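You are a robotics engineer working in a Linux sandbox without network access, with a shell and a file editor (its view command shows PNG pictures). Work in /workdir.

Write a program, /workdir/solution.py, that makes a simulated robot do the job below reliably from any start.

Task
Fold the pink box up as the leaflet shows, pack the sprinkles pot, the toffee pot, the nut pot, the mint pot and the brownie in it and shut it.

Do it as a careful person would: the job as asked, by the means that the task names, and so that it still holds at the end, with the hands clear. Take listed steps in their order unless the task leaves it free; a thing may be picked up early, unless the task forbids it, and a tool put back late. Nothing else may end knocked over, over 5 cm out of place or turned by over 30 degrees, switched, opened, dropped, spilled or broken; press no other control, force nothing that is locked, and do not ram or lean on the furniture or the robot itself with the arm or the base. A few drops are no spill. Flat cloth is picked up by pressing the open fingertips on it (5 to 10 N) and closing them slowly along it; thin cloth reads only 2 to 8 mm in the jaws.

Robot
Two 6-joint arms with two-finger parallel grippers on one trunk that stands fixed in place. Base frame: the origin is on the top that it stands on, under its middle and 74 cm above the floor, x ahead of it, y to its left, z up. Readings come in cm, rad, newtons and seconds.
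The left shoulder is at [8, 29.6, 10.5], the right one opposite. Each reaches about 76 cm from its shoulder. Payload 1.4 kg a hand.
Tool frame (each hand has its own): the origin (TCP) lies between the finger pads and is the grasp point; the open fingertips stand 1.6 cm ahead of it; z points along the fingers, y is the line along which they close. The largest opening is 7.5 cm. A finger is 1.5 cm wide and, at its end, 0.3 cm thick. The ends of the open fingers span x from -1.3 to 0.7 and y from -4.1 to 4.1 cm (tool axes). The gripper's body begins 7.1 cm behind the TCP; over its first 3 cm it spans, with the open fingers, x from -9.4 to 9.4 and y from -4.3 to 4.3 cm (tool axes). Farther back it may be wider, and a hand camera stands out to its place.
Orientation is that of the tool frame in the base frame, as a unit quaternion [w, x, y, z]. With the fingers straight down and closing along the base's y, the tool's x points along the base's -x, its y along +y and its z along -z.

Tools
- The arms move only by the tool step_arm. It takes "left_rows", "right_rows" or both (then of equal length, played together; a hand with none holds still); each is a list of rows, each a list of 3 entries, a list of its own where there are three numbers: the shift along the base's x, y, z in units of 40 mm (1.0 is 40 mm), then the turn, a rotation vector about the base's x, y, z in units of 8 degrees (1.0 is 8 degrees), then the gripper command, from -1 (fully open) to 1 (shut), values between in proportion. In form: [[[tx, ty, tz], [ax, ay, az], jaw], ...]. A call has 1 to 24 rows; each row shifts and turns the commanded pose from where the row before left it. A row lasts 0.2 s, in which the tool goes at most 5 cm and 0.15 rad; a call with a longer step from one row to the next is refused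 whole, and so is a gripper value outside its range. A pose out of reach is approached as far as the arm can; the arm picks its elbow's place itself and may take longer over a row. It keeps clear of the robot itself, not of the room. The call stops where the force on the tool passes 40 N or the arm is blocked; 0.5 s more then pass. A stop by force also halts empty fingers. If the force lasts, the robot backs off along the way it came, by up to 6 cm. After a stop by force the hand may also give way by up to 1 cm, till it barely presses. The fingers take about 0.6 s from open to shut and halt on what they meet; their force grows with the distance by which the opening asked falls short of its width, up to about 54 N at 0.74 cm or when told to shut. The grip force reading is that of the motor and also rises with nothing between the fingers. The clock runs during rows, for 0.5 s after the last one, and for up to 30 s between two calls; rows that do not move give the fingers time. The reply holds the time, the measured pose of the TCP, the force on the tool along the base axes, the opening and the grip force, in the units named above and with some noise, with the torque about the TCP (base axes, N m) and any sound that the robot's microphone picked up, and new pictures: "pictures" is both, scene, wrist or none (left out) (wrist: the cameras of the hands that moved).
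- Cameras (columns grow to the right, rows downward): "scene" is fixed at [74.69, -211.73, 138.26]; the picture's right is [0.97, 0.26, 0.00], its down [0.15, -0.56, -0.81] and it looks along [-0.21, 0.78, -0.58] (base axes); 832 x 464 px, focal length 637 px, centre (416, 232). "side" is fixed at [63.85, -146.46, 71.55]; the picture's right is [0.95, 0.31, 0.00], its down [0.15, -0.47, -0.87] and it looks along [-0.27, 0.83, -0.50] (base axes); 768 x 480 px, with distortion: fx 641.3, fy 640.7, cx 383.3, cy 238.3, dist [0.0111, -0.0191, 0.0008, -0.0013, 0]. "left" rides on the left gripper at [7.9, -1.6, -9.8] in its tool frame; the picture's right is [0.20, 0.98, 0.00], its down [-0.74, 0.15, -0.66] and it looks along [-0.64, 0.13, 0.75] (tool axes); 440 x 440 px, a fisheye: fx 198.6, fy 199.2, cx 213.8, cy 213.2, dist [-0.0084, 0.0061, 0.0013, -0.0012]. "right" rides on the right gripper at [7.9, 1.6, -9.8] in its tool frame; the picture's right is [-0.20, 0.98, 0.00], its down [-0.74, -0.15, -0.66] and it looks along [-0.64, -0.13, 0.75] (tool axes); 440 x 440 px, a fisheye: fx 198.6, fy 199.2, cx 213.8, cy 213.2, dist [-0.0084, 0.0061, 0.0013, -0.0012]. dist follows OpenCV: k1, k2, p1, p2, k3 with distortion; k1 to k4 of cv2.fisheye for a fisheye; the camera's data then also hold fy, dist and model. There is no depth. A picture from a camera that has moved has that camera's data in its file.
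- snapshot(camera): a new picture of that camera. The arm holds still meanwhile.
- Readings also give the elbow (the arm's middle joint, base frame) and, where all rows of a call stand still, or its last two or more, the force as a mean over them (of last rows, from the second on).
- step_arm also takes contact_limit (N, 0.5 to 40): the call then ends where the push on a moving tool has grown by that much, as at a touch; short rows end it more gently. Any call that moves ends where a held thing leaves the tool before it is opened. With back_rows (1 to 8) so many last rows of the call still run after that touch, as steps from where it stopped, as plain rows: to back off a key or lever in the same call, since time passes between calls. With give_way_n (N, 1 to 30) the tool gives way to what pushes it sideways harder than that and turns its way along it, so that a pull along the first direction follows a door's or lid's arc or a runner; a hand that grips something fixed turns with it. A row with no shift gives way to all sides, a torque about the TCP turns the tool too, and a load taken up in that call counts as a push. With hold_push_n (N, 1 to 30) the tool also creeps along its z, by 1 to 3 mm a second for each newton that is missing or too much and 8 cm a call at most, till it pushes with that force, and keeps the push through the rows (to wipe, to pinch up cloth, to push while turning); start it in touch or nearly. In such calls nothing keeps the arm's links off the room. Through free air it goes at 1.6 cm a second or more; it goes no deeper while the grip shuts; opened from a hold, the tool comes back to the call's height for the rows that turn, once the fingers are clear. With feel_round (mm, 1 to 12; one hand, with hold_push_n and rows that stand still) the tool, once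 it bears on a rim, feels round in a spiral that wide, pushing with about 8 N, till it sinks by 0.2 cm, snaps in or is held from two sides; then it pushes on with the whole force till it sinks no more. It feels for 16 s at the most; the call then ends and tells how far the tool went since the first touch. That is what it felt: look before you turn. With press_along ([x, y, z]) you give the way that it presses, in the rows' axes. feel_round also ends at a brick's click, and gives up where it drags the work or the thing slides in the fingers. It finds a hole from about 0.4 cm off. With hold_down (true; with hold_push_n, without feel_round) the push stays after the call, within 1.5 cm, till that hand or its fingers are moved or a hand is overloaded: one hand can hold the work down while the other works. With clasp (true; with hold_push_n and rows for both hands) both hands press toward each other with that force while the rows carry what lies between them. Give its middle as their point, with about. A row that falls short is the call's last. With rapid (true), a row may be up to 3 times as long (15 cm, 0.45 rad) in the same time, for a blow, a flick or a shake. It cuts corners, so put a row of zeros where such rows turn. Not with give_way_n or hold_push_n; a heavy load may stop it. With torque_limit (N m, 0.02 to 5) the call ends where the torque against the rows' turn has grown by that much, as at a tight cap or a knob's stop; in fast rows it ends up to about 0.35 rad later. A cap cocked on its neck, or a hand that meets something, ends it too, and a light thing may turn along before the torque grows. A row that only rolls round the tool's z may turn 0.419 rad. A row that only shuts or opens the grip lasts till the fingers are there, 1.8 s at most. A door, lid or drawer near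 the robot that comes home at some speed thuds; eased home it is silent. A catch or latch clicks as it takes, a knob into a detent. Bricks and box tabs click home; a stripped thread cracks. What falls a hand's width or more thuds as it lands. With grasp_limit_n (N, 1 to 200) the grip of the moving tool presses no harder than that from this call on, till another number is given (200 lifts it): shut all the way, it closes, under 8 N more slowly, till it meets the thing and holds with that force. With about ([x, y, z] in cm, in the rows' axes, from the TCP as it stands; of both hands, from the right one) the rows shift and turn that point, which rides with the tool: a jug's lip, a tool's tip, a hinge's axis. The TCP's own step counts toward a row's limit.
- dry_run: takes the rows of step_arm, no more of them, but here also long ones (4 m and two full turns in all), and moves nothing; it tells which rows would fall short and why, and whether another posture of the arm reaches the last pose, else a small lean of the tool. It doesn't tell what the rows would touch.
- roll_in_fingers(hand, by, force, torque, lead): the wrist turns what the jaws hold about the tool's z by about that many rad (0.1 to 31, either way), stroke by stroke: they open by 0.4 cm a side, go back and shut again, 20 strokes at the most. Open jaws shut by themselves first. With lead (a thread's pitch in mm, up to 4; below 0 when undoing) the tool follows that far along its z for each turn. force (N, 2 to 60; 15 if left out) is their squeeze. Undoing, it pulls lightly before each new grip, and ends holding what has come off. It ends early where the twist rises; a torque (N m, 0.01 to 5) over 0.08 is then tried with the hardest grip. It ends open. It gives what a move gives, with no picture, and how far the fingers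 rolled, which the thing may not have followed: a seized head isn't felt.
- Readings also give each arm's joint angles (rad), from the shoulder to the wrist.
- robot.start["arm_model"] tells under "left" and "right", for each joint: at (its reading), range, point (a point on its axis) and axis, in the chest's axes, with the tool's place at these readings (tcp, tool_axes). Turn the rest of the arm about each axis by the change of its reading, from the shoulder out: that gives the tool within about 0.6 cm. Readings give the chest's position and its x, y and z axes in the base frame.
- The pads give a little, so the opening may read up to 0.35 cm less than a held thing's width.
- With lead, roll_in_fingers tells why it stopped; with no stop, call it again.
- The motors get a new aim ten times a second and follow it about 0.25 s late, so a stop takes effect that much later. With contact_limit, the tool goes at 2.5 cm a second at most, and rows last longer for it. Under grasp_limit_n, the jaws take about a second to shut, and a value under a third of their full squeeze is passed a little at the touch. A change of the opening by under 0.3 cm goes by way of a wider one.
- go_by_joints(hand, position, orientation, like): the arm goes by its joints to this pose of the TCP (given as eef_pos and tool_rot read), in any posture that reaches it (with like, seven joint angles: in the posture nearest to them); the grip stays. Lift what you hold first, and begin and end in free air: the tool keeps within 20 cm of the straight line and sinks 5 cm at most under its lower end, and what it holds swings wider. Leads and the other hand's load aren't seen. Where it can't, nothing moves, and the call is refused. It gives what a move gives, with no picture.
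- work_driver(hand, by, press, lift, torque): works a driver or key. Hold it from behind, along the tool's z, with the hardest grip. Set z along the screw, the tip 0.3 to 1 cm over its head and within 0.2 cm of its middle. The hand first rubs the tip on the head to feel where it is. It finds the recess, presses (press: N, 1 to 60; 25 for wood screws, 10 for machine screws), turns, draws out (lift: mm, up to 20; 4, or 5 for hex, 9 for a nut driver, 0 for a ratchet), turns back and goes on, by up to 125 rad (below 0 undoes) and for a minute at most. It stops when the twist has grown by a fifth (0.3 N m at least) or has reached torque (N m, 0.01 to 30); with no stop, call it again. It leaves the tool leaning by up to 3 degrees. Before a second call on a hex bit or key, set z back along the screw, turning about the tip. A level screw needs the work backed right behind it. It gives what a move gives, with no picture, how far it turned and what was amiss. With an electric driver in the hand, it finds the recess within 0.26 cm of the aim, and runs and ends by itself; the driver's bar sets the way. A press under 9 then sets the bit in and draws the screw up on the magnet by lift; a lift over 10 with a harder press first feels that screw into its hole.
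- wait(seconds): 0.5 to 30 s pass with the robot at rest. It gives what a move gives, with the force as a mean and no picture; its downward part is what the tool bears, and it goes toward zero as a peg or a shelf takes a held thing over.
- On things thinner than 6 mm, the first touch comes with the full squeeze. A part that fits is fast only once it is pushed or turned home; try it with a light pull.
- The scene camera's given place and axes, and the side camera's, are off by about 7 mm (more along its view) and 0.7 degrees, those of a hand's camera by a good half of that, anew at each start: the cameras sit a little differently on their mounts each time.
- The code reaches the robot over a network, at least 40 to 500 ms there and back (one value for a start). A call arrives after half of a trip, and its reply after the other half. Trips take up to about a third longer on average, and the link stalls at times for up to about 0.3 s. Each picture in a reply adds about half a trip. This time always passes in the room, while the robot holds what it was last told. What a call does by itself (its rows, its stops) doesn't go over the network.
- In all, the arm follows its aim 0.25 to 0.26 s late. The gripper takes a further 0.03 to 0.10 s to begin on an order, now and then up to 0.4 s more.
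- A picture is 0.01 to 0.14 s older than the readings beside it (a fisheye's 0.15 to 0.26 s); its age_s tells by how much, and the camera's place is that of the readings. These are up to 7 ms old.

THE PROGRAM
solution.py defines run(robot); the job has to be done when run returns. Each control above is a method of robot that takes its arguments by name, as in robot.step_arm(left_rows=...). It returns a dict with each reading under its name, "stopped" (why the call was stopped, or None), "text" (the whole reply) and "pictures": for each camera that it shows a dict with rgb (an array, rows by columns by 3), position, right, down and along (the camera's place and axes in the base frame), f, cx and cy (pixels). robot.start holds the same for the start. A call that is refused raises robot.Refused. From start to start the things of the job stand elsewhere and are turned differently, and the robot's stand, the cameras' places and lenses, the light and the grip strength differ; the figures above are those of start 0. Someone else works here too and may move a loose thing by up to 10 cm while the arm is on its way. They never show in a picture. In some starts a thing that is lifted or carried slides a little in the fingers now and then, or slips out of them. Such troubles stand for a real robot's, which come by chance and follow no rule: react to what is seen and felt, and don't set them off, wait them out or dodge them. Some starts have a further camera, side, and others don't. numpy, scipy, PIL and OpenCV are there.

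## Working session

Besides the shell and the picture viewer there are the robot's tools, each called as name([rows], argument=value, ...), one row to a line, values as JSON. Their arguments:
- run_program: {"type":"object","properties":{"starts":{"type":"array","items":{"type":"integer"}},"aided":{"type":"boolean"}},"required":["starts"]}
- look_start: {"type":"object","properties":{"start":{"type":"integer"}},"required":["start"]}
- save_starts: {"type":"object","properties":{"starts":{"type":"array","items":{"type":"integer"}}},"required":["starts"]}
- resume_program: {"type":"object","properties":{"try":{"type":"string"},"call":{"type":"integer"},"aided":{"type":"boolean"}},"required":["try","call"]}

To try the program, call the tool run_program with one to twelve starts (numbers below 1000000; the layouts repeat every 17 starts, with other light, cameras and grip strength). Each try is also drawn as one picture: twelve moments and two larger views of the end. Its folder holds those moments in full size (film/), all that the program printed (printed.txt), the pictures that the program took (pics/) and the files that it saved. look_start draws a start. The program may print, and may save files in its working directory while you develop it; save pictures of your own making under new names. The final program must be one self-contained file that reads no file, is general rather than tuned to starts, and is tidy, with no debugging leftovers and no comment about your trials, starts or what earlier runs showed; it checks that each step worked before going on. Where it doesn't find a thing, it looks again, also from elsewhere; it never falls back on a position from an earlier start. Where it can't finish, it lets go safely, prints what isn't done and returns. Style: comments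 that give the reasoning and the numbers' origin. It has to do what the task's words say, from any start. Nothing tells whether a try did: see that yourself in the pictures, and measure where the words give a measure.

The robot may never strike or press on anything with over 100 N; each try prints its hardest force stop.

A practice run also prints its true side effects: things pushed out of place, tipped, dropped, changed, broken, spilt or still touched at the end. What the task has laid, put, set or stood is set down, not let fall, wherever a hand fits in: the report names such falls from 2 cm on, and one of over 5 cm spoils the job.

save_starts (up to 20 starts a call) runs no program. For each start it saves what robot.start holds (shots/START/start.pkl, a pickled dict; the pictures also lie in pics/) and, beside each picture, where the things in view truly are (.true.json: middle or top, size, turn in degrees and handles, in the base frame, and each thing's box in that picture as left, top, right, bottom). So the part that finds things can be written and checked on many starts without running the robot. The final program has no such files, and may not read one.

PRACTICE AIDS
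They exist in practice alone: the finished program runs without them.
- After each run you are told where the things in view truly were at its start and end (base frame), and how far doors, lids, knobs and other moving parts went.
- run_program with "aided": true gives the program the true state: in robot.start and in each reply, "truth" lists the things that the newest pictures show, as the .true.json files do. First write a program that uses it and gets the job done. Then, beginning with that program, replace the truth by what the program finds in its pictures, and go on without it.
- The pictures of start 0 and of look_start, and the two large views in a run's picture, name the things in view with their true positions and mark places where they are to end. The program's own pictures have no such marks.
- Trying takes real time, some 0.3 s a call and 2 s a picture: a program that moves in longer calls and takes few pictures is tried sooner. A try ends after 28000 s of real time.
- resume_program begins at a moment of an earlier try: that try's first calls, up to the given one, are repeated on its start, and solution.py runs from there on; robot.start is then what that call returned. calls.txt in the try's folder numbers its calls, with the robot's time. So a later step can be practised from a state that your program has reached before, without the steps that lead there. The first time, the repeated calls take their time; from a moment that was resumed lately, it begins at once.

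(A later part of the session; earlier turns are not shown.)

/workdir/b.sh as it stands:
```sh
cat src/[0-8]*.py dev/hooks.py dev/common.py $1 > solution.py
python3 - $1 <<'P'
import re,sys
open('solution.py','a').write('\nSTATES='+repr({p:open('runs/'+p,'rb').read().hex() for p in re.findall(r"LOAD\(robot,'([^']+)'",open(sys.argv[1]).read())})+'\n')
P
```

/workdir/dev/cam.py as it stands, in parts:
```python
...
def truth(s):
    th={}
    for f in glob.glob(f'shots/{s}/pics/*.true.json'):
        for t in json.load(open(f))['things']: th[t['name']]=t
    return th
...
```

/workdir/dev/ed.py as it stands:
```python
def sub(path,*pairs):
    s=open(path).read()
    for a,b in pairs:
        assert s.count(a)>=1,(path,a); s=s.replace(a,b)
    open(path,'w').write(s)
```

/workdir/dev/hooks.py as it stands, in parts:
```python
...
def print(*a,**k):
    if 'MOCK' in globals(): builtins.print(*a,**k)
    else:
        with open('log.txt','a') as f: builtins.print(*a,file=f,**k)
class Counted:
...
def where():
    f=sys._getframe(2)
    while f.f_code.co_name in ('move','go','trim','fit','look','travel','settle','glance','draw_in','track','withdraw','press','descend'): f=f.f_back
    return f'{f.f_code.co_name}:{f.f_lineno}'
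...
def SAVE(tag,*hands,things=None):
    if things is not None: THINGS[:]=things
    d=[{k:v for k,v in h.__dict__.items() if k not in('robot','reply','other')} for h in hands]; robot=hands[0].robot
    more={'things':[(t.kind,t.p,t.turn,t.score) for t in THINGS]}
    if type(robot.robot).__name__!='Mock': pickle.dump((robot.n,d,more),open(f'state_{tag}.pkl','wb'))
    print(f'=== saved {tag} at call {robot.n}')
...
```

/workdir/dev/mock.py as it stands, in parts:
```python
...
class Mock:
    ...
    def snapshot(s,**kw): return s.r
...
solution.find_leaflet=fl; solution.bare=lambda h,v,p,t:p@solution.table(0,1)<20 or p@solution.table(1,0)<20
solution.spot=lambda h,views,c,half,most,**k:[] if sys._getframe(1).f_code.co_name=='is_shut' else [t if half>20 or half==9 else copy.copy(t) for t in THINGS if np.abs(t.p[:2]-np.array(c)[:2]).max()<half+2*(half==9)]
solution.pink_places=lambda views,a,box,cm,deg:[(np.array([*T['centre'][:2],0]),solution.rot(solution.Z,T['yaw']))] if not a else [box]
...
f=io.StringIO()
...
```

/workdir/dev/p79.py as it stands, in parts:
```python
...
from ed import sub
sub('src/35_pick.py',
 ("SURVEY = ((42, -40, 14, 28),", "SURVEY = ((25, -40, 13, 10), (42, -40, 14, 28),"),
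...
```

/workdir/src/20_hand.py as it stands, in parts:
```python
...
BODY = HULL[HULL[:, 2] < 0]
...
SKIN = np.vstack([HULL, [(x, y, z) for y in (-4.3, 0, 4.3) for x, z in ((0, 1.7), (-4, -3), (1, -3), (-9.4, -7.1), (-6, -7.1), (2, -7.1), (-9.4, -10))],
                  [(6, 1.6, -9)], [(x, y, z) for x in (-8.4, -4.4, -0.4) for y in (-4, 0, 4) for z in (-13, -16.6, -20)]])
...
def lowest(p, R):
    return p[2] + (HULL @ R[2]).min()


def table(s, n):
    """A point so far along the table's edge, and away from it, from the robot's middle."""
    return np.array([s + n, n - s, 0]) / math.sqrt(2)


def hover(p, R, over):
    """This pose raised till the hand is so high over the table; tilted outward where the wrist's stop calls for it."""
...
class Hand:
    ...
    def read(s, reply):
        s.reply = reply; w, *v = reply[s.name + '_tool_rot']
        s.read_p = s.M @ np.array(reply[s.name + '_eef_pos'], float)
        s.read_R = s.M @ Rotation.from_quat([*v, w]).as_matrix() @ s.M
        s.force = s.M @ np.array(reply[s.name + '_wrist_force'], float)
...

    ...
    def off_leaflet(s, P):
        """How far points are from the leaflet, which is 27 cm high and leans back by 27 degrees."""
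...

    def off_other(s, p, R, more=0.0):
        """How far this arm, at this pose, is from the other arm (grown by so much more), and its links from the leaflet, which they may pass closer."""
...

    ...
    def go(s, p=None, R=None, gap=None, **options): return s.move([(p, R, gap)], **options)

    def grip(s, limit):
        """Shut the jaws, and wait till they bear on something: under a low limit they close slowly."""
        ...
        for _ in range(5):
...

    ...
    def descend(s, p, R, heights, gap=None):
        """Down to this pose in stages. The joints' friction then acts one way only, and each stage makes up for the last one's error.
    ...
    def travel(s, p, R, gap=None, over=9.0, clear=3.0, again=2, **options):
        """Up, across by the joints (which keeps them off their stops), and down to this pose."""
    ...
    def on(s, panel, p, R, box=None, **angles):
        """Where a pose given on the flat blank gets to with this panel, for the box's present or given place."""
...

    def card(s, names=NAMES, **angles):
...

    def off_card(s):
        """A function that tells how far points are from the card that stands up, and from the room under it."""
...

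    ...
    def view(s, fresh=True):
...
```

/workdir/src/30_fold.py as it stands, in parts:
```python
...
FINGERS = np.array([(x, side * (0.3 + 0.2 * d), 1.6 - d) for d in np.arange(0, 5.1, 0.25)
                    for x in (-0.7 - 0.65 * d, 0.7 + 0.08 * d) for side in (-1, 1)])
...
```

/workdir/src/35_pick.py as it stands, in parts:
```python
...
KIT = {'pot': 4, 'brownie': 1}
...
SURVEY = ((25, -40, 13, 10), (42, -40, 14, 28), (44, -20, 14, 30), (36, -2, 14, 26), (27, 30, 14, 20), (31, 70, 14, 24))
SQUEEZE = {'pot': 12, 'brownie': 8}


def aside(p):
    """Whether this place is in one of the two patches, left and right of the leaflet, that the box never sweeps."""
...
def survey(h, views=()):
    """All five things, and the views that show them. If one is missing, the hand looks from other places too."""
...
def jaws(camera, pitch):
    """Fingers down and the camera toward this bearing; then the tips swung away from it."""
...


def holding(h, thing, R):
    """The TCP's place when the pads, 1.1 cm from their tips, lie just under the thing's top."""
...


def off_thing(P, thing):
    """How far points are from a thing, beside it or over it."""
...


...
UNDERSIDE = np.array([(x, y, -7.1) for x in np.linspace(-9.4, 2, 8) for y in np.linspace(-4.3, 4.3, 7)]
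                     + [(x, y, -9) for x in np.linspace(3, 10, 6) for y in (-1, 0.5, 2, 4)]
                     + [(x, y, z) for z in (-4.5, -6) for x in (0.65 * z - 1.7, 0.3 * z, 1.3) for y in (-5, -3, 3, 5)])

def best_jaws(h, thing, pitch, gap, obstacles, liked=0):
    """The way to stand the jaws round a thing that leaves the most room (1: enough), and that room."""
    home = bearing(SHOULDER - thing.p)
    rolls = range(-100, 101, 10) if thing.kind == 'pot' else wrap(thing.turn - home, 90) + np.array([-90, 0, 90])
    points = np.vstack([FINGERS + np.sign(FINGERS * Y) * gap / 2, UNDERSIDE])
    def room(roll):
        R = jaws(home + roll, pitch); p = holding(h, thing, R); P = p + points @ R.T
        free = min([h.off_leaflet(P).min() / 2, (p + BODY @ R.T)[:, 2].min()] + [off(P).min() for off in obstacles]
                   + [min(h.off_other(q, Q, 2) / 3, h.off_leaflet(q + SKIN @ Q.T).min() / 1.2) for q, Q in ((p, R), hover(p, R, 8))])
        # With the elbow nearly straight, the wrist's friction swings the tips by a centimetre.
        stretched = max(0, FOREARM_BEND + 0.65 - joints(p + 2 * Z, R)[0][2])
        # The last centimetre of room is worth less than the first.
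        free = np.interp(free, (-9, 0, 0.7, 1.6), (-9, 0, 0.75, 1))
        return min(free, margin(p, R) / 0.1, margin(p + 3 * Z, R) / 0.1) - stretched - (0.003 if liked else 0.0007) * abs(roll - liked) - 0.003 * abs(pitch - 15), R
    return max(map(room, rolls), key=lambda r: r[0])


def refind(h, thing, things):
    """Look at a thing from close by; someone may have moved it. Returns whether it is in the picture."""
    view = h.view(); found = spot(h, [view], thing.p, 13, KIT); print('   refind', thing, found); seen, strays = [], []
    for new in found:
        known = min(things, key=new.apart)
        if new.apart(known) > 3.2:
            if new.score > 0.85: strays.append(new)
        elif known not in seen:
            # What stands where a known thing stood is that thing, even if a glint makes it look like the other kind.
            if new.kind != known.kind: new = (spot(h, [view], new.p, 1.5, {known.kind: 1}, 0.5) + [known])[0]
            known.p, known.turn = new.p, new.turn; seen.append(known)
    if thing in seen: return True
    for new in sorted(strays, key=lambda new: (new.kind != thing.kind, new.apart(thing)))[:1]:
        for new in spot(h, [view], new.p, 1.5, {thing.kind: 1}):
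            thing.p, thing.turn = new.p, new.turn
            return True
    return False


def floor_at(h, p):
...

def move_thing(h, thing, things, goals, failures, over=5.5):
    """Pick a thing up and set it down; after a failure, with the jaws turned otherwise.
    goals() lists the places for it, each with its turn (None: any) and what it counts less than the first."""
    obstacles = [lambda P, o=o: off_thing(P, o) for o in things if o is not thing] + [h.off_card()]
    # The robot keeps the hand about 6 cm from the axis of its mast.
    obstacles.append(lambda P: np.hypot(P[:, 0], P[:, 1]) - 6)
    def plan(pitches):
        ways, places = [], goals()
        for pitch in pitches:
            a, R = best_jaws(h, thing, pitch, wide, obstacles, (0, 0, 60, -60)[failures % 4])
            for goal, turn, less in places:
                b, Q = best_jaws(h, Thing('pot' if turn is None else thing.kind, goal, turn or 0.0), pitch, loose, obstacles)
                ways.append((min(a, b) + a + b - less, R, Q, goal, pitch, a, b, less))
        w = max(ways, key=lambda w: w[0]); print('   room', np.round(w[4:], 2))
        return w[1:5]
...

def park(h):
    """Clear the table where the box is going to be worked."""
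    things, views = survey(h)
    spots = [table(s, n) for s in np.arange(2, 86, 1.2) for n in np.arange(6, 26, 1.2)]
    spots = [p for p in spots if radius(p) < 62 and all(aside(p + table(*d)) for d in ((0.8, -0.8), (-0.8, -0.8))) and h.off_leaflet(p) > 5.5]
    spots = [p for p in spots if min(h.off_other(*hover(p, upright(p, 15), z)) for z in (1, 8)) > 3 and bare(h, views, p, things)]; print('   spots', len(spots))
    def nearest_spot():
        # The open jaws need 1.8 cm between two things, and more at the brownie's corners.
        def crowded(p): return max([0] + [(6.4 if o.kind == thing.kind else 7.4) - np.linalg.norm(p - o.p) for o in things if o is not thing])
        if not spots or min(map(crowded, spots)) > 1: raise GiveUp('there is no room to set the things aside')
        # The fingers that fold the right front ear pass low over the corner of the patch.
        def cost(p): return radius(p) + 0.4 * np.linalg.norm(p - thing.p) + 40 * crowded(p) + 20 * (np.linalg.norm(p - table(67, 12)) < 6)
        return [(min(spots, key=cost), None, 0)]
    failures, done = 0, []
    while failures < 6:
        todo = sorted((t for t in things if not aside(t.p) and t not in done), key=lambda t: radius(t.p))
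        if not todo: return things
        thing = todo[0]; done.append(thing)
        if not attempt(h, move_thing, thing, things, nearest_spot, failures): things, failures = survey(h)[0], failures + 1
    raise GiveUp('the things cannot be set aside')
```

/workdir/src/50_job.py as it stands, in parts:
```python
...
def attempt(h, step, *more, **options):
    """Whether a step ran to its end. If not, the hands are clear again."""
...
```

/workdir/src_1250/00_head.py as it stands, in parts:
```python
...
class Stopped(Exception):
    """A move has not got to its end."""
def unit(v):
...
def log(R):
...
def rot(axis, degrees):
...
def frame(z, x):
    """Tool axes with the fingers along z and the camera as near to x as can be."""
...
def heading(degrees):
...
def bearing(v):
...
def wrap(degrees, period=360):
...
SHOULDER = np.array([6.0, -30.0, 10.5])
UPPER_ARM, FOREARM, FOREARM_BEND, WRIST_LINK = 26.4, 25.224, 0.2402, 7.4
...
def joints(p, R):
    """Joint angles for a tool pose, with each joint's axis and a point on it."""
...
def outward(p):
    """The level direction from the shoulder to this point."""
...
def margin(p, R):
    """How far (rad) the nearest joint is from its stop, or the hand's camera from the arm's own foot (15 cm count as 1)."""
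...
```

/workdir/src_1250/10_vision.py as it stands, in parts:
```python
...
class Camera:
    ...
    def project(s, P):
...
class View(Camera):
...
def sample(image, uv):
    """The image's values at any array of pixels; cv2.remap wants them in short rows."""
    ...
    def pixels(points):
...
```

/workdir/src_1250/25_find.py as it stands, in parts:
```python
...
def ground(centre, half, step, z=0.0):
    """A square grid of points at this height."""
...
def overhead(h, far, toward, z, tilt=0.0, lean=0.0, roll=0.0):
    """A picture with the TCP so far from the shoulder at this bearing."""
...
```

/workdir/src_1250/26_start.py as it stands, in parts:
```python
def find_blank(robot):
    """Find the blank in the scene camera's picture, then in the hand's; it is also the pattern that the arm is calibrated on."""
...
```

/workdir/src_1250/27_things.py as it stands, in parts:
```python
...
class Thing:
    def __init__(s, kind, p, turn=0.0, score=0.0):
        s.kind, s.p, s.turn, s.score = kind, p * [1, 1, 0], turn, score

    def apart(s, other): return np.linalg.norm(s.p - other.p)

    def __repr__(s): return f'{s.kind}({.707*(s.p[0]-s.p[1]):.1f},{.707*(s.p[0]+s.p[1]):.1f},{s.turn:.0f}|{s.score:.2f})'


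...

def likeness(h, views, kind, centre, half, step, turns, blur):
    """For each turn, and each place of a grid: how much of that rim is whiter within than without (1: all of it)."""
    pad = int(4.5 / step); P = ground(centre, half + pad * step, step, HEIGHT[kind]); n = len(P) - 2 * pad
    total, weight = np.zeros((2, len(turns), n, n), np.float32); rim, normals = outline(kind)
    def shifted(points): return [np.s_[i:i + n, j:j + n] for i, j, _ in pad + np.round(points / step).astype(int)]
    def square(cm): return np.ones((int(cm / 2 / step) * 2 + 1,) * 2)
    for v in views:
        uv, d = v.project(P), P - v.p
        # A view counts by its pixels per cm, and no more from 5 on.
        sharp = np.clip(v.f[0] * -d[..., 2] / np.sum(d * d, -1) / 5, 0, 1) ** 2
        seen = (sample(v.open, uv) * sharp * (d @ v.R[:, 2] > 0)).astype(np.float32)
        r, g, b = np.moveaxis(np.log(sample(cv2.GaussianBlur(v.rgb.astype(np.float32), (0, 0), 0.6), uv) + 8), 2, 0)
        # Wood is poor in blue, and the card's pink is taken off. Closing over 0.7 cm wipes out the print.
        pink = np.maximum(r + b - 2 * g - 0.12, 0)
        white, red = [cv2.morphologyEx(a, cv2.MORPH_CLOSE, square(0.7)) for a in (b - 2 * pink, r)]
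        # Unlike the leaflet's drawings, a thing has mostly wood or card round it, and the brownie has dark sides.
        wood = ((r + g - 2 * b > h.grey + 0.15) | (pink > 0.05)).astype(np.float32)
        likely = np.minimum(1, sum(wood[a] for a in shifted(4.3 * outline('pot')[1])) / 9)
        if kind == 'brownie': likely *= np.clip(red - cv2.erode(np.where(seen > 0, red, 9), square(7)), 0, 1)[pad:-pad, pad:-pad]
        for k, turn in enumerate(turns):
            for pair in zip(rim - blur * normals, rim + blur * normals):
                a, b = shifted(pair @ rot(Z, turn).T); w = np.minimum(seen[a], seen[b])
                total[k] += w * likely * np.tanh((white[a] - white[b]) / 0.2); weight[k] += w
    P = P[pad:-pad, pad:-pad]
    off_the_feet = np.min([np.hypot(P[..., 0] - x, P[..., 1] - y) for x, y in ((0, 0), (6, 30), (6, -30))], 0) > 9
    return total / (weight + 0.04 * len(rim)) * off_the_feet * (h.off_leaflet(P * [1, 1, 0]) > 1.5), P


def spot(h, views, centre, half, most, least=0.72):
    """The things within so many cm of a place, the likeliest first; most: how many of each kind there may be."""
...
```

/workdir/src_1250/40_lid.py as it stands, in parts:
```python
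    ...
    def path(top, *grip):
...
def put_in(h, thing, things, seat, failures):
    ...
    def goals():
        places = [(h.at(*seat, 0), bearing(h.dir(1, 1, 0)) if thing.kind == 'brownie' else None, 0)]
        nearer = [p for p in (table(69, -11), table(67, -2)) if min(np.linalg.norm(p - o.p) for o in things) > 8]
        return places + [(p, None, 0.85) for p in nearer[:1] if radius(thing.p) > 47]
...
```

View /workdir/m.png

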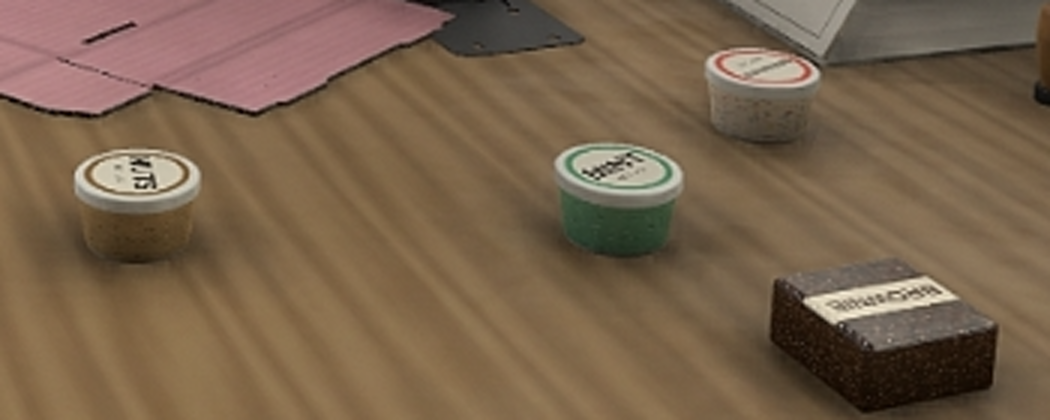

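```bash
cd /workdir
cat > src/28_fallen.py <<'E'


# ---------------------------------------------------------------- a pot that has fallen
def middle_height(axis):
    """How high a pot's middle is when it touches the table with its axis (toward the lid) like this. The tub's foot is 3.8 cm wide."""
    level = math.hypot(*axis[:2])
    return max(1.9 * level + 1.35 * axis[2], 2.3 * level - 0.85 * axis[2], 2.3 * level - 1.35 * axis[2])


def pot_hits(eye, rays, places, axis):
    """For a pot at each of these places: which rays meet its lid first, and which its tub."""
    o = eye - places - middle_height(axis) * Z
    up, rise = (o @ axis)[:, None], rays @ axis + 1e-9
    a, b, c = 1 - rise ** 2 + 1e-9, o @ rays.T - up * rise, (o * o).sum(1)[:, None] - up ** 2

    def entry(r, low, high):
        root, s, t = np.sqrt(np.maximum(b * b - a * (c - r * r), 0)), (low - up) / rise, (high - up) / rise
        near, far = np.maximum((-b - root) / a, np.minimum(s, t)), np.minimum((root - b) / a, np.maximum(s, t))
        return np.where(near < far, near, np.inf)

    lid, tub = entry(2.3, 0.85, 1.35), entry(2.0, -1.35, 0.85)
    return lid < tub, tub < lid


def white_round(h, v, p, others):
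    """Rays round this place that meet nothing known, and how white they show it: 0 as the ground, 1 as the whitest."""
    A = frame(p + 2 * Z - v.p, v.R[:, 0]); P = p + 2 * Z + ground((0, 0), 5.5, 0.2) @ A.T
    rays = (P - v.p) / np.linalg.norm(P - v.p, axis=-1, keepdims=True); uv = v.project(P)
    white = cv2.morphologyEx(whiteness(*colours(v, uv)), cv2.MORPH_CLOSE, np.ones((3, 3)))
    keep = (sample(v.open, uv) > 0.99) & (rays @ v.R[:, 2] > 0) & (h.off_leaflet(v.p - rays * v.p[2] / rays[..., 2:]) > 0.5)
    for other in others: keep &= np.linalg.norm(np.cross(rays, other.p + 2.4 * Z - v.p), axis=-1) > 2.8
    if keep[18:38, 18:38].mean() < 0.7: return None
    low, top = np.percentile(white[keep], (60, 99.3))
    return rays[keep], np.clip((white[keep] - low - 0.1) / max(0.3, top - low - 0.1), 0, 1)


def lay_pot(h, views, p, others):
    """The pot near this place, upright, upside down or on its side, whose lid overlaps best with what is white in the nearest views."""
    seen = [(v.p, white_round(h, v, p, others)) for v in sorted(views, key=lambda v: np.linalg.norm(v.p - p))]
    seen = [(eye, *patch) for eye, patch in seen if patch][:4]

    def best_place(axis, centre, half, step):
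        places = ground(centre, half, step).reshape(-1, 3); both, either = np.zeros(len(places)), np.ones(len(places))
        for eye, rays, white in seen:
            # One tub is nearly as white as its lid, so the tub counts neither way.
            lid, tub = pot_hits(eye, rays, places, axis)
            both += lid @ white; either += lid.sum(1) + ~(lid | tub) @ white
        return Thing('pot', places[np.argmax(both / either)], 0.0, np.max(both / either), axis)

    # On its side, the taper lifts the axis by 10 degrees.
    axes = [Z, -Z] + [unit(heading(a) + 0.18 * Z) for a in range(0, 360, 20)]
    rough = sorted((best_place(axis, p, 2.4, 0.4) for axis in axes), key=lambda t: -t.score)[:4]
    return max((best_place(rot(Z, turn) @ t.axis, t.p, 0.45, 0.15) for t in rough for turn in (-7, 0, 7)), key=lambda t: t.score)
E
cat > dev/p80.py <<'E'
import sys; sys.path.insert(0,'dev')
from ed import sub
sub('src/27_things.py',
 ("""turn=0.0, score=0.0):
        s.kind, s.p, s.turn, s.score = kind, p * [1, 1, 0], turn, score""","""turn=0.0, score=0.0, axis=Z):
        s.kind, s.p, s.turn, s.score, s.axis = kind, p * [1, 1, 0], turn, score, axis"""),
 ("|{s.score:.2f})'","|{s.score:.2f})' + (f'{s.axis}' if s.axis[2] < 0.9 else '')"),
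 ("def likeness(h,",'''def colours(v, uv):
    """The logarithms of red, green and blue at these pixels."""
    return np.moveaxis(np.log(sample(cv2.GaussianBlur(v.rgb.astype(np.float32), (0, 0), 0.6), uv) + 8), 2, 0)


def whiteness(r, g, b):
    """Wood is poor in blue, and the card's pink is taken off."""
    return b - 2 * np.maximum(r + b - 2 * g - 0.12, 0)


def likeness(h,'''),
 ("""        r, g, b = np.moveaxis(np.log(sample(cv2.GaussianBlur(v.rgb.astype(np.float32), (0, 0), 0.6), uv) + 8), 2, 0)
        # Wood is poor in blue, and the card's pink is taken off. Closing over 0.7 cm wipes out the print.
        pink = np.maximum(r + b - 2 * g - 0.12, 0)
""","""        r, g, b = colours(v, uv)
        # Closing over 0.7 cm wipes out the print.
"""),
 ("for a in (b - 2 * pink, r)]","for a in (whiteness(r, g, b), r)]"),
 ("(pink > 0.05)","(r + b - 2 * g > 0.17)"))
s=open('src/35_pick.py').read()
a=s.index('def best_jaws'); b=s.index('def refind')
s=s[:a]+'''def in_the_way(h, thing, things):
    """Functions that tell how far points are from the other things, the box and the mast, which the robot keeps 6 cm off."""
    return [lambda P, o=o: off_thing(P, o) for o in things if o is not thing] + [h.off_card(), lambda P: np.hypot(P[:, 0], P[:, 1]) - 6]


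def jaw_room(h, p, R, gap, obstacles):
    """How much room the hand has at this pose and on its way down to it: 0 is none and 1 enough."""
    P = p + np.vstack([FINGERS + np.sign(FINGERS * Y) * gap / 2, UNDERSIDE]) @ R.T
    free = min([h.off_leaflet(P).min() / 2, (p + BODY @ R.T)[:, 2].min()] + [off(P).min() for off in obstacles]
               + [min(h.off_other(q, Q, 2) / 3, h.off_leaflet(q + SKIN @ Q.T).min() / 1.2) for q, Q in ((p, R), hover(p, R, 8))])
    # With the elbow nearly straight, the wrist's friction swings the tips by a centimetre.
    stretched = max(0, FOREARM_BEND + 0.65 - joints(p + 2 * Z, R)[0][2])
    # The last centimetre of room is worth less than the first.
    free = np.interp(free, (-9, 0, 0.7, 1.6), (-9, 0, 0.75, 1))
    return min(free, margin(p, R) / 0.1, margin(p + 3 * Z, R) / 0.1) - stretched


def best_jaws(h, thing, pitch, gap, obstacles, liked=0):
    """The way to stand the jaws round a thing that leaves the most room, and that room."""
    home = bearing(SHOULDER - thing.p)
    rolls = range(-100, 101, 10) if thing.kind == 'pot' else wrap(thing.turn - home, 90) + np.array([-90, 0, 90])
    def room(roll):
        R = jaws(home + roll, pitch)
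        return jaw_room(h, holding(h, thing, R), R, gap, obstacles) - (0.003 if liked else 0.0007) * abs(roll - liked) - 0.003 * abs(pitch - 15), R
    return max(map(room, rolls), key=lambda r: r[0])


'''+s[b:]
a=s.index('def park(h)')
s=s[:a]+'''def turn_pot(h, pot, things):
    """Take a fallen pot across its diameter with the hand leaning one way, and set it down with the hand leaning the other way.
    That makes a quarter turn at most, so a pot that is upside down only gets onto its side."""
    obstacles, others = in_the_way(h, pot, things), [t for t in things if t is not pot]
    def pose(place, axis, R, spare=0.0):
        """The pads lie 0.5 cm off the middle, toward the end that leaves the fingertips more room over the table."""
        return place + Z * (floor_at(h, place) + middle_height(axis) + spare) + math.copysign(0.5, pot.axis[2]) * axis - 0.6 * R[:, 2], R
    def room(p, R): return min(jaw_room(h, p, R, 6.6, obstacles), 3 * lowest(p, R), 0.75)
    def pick():
        fingers = [rot(heading(a), lean) @ -Z for lean in (2, 15, 30, 43) for a in range(0, 360, 20)]
        ways = [pose(pot.p, pot.axis, frame(z, k * pot.axis)) for z in fingers for k in (1, -1)]
        return max(ways, key=lambda w: 1.5 * room(*w) - w[1][:, 2] @ pot.axis * (3 if pot.axis[2] < 0 else 1))
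    views = []
    for over in (9, 6):
        h.travel(*hover(*pick(), over), 7.5, over=over, grasp_limit_n=200); views.append(h.view())
        seen = lay_pot(h, views + pot.views, pot.p, others); pot.p, pot.axis = seen.p, seen.axis; print('   lay', seen)
        if pot.axis[2] > 0.9: return
    p, R = pick(); held = R.T @ pot.axis; between_them = math.degrees(math.acos(-held[2]))
    # Let go at a tilt of under 50 degrees, it rocks onto its foot.
    lean = min(44, between_them if between_them < 86 else between_them - 80)
    leans = [rot(Z, a) @ frame(-Z, X) @ rot(Y, math.copysign(lean, held[0])) for a in range(0, 360, 15)]
    places = [q for q in (pot.p, *STAGING) if np.linalg.norm(h.card() * [1, 1, 0] - q, axis=1).min() > 5 and min(np.linalg.norm(t.p - q) for t in others) > 7]
    q, Q = max((pose(q, Q @ held, Q, 0.15) for q in places or [pot.p] for Q in leans), key=lambda w: room(*w)); print('   turn', between_them, lean, room(p, R), room(q, Q), Q @ held)
    h.travel(*hover(p, R, 5.5), 6.8, over=5.5)
    if not h.descend(p, R, (4.5, 3.3, 1.8, 0.9, 0), 6.8): raise Stopped('the jaws do not get down round a fallen pot')
    h.grip(SQUEEZE['pot'])
    if abs(h.opening - 4.3) > 0.9: raise Stopped('the jaws have missed a fallen pot')
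    h.travel(*hover(q, Q, 6.5), over=6.5, clear=5.5, speed=2.5); h.descend(q, Q, (3.2, 1.9, 0.9, 0))
    h.go(None, None, 6.6, rest=3, grasp_limit_n=200, trimmed=True); h.go(*hover(q, Q, 7), speed=2, trimmed=True)


'''+s[a:]
open('src/35_pick.py','w').write(s)
sub('src/35_pick.py',("""    obstacles = [lambda P, o=o: off_thing(P, o) for o in things if o is not thing] + [h.off_card()]
    # The robot keeps the hand about 6 cm from the axis of its mast.
    obstacles.append(lambda P: np.hypot(P[:, 0], P[:, 1]) - 6)
""","    obstacles = in_the_way(h, thing, things)\n"),
 ("SQUEEZE = {'pot': 12, 'brownie': 8}\n","SQUEEZE = {'pot': 12, 'brownie': 8}\n# Places 42 cm from the shoulder and in front of the box, where the hand can lean any way.\nSTAGING = table(69, -11), table(67, -2)\n"))
sub('src/40_lid.py',("for p in (table(69, -11), table(67, -2)) if","for p in STAGING if"))
E
python3 dev/p80.py; cat > dev/e80.py <<'E'
def POTS(h):
    h.robot.snapshot(camera='scene')
    print('   TRUE',[(n[:4],round(.707*(t['centre'][0]-t['centre'][1]),1),round(.707*(t['centre'][0]+t['centre'][1]),1),t['centre'][2],t['yaw'],t['tilt']) for n,t in h.robot.truth.items() if n.endswith(' pot')])
def KEEP(h,tag,views,things):
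    if type(h.robot.robot).__name__!='Mock': pickle.dump(([{k:v for k,v in w.__dict__.items() if k not in('light','pink','rose','yellow')} for w in views],[(t.kind,t.p,t.turn,t.score,t.axis) for t in things],{n:t for n,t in h.robot.truth.items() if n.endswith(' pot') or n=='brownie'}),open(f'views_{tag}.pkl','wb'))
def job(robot):
    h=find_blank(Counted(robot)); things,views=survey(h); SAVE('parked',h,h.other,things=things)
    pots=sorted((t for t in things if t.kind=='pot'),key=lambda t:np.linalg.norm(t.p-table(68,-6)))[:1]
    L=lay_pot
    for k,pot in enumerate(pots):
        others=[t for t in things if t is not pot]
        for step in range(4):
            def fake(*a):
                t=L(*a); print('   real lay',t)
                if 'MOCK' in globals(): t.p=pot.p; t.axis=(Z,unit(heading(40)+.18*Z),-Z,unit(heading(-60)+.18*Z))[step]
                if step<2: t.axis=-Z if step==0 else t.axis*[-1,-1,1]
                return t
            globals()['lay_pot']=fake; pot.views=views; t=fake(h,views,pot.p,others); pot.p,pot.axis=t.p,t.axis
            attempt(h,turn_pot,pot,things); pot.p=h.pose()[0]*[1,1,0]
            views=[overhead(h,r,b,z,tilt) for r,b,z,tilt in SURVEY[:4]]; POTS(h); KEEP(h,f'{k}{step}',views,things)
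            print('   spot',spot(h,views,(35,-30),56,KIT,0.4))
E
sh b.sh dev/e80.py; sed -i 's/lambda h,views,c,half,most,\*\*k:/lambda h,views,c,half,most,*a,**k:/; s/\x27   room\x27,/\x27   room\x27,\x27   turn\x27,/' dev/mock.py; time python3 dev/mock.py 0 | cut -c1-170
```

```text
=== saved parked at call 28
   turn 137.0 44 0.75 0.75 [ 0.86  0.5  -0.05]
   !! thing 1.0 right turn_pot:1606
   !! thing 0.1 right turn_pot:1606
   !! thing 0.4 right turn_pot:1607
   turn 37.76065544290504 37.76065544290504 0.75 0.75 [-0.  0.  1.]
   !! thing 0.4 right turn_pot:1606
   !! thing -0.5 right turn_pot:1606
   !! thing 0.4 right turn_pot:1607
   turn 137.0 44 0.75 0.75 [ 0.86  0.5  -0.05]
   !! thing 0.9 right turn_pot:1606
   !! thing 0.0 right turn_pot:1606
   !! thing 0.5 right turn_pot:1607
   turn 89.57701963848812 9.577019638488125 0.75 0.75 [-0.25 -0.95  0.17]
   !! thing 1.2 right turn_pot:1603
   !! thing 1.0 right turn_pot:1603
   !! thing 1.0 right turn_pot:1603
   !! thing 0.3 right turn_pot:1606
   !! thing 0.6 right turn_pot:1607
mock done
real	0m5.308s
user	0m5.425s
sys	0m0.068s
```

```bash
cd /workdir; cat >> src/28_fallen.py <<'E'


def white_spots(h, views, others, most=6):
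    """The places within reach, away from these things, where something of a pot's size is whiter than its ground."""
    P = ground(SHOULDER, 66, 0.4, 2.0); total = weight = 0
    for v in views:
        uv = v.project(P); seen = trust(v, P, uv)
        spots = cv2.morphologyEx(whiteness(*colours(v, uv)), cv2.MORPH_TOPHAT, np.ones((15, 15)))
        total, weight = total + seen * np.clip(spots - 0.25, 0, 0.4), weight + seen
    score = cv2.GaussianBlur(total / (weight + 0.04), (0, 0), 3) * open_ground(h, P) * (np.linalg.norm(P - SHOULDER, axis=-1) < 66)
    places = [t.p for t in others]
    for _ in range(most):
        free = np.min([np.linalg.norm(P - p, axis=-1) for p in places], 0) > 4.3
        places.append(P.reshape(-1, 3)[(score * free).argmax()] * [1, 1, 0])
    return places[len(others):]
E
cat > dev/p81.py <<'E'
import sys; sys.path.insert(0,'dev')
from ed import sub
sub('src/27_things.py',
 ("def likeness(h,",'''def trust(v, P, uv):
    """A view counts by its pixels per cm at these points, and no more from 5 on."""
    d = P - v.p; sharp = np.clip(v.f[0] * -d[..., 2] / np.sum(d * d, -1) / 5, 0, 1) ** 2
    return (sample(v.open, uv) * sharp * (d @ v.R[:, 2] > 0)).astype(np.float32)


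def open_ground(h, P):
    """Whether these points are off the leaflet, the mast and the arms' feet."""
    feet = np.min([np.hypot(P[..., 0] - x, P[..., 1] - y) for x, y in ((0, 0), (6, 30), (6, -30))], 0)
    return (feet > 9) & (h.off_leaflet(P * [1, 1, 0]) > 1.5)


def likeness(h,'''),
 ("""        uv, d = v.project(P), P - v.p
        # A view counts by its pixels per cm, and no more from 5 on.
        sharp = np.clip(v.f[0] * -d[..., 2] / np.sum(d * d, -1) / 5, 0, 1) ** 2
        seen = (sample(v.open, uv) * sharp * (d @ v.R[:, 2] > 0)).astype(np.float32)
""","        uv = v.project(P); seen = trust(v, P, uv)\n"),
 ("""    off_the_feet = np.min([np.hypot(P[..., 0] - x, P[..., 1] - y) for x, y in ((0, 0), (6, 30), (6, -30))], 0) > 9
    return total / (weight + 0.04 * len(rim)) * off_the_feet * (h.off_leaflet(P * [1, 1, 0]) > 1.5), P""",
  "    return total / (weight + 0.04 * len(rim)) * open_ground(h, P), P"))
sub('src/35_pick.py',
 ("return max(ways, key=lambda w: 1.5 * room(*w) - w[1][:, 2] @ pot.axis * (3 if pot.axis[2] < 0 else 1))",
  """# The fingers should come from the lid's side, or else at least 30 degrees off the axis.
        return max(ways, key=lambda w: room(*w) - np.interp(w[1][:, 2] @ pot.axis, (-0.6, 0, 0.8, 0.9), (0, 0.5, 0.6, 1.2)))"""),
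 ("""    q, Q = max((pose(q, Q @ held, Q, 0.15) for q in places or [pot.p] for Q in leans), key=lambda w: room(*w));""",
  """    # If it stays on its side, it is best laid with the lid toward the shoulder.
    ways = [pose(q, Q @ held, Q, 0.15) for q in places or [pot.p] for Q in leans]
    q, Q = max(ways, key=lambda w: room(*w) - 0.2 * outward(w[0]) @ w[1] @ held);"""))
sub('dev/e80.py',("""            print('   spot',spot(h,views,(35,-30),56,KIT,0.4))""","""            print('   spot',spot(h,views,(35,-30),56,KIT,0.4))
            c=[L(h,views,p,others) for p in white_spots(h,views,others)]; print('   cands',c); b=max(c,key=lambda t:t.score)
            if b.score>0.3 and b.apart(pot)<15: pot.p=b.p"""))
E
python3 dev/p81.py; sh b.sh dev/e80.py; time python3 dev/mock.py 2 | grep -v thing| cut -c1-170
```

```text
=== saved parked at call 28
   turn 137.0 44 0.75 0.75 [ 0.71  0.71 -0.05]
   turn 50.35457378146832 44 0.6376901168789695 0.75 [0.06 0.1  0.99]
   turn 137.0 44 0.75 0.75 [ 0.71  0.71 -0.05]
   turn 80.48548018175633 44 0.75 0.75 [0.3  0.51 0.8 ]
mock done
real	0m6.114s
user	0m6.236s
sys	0m0.103s
```

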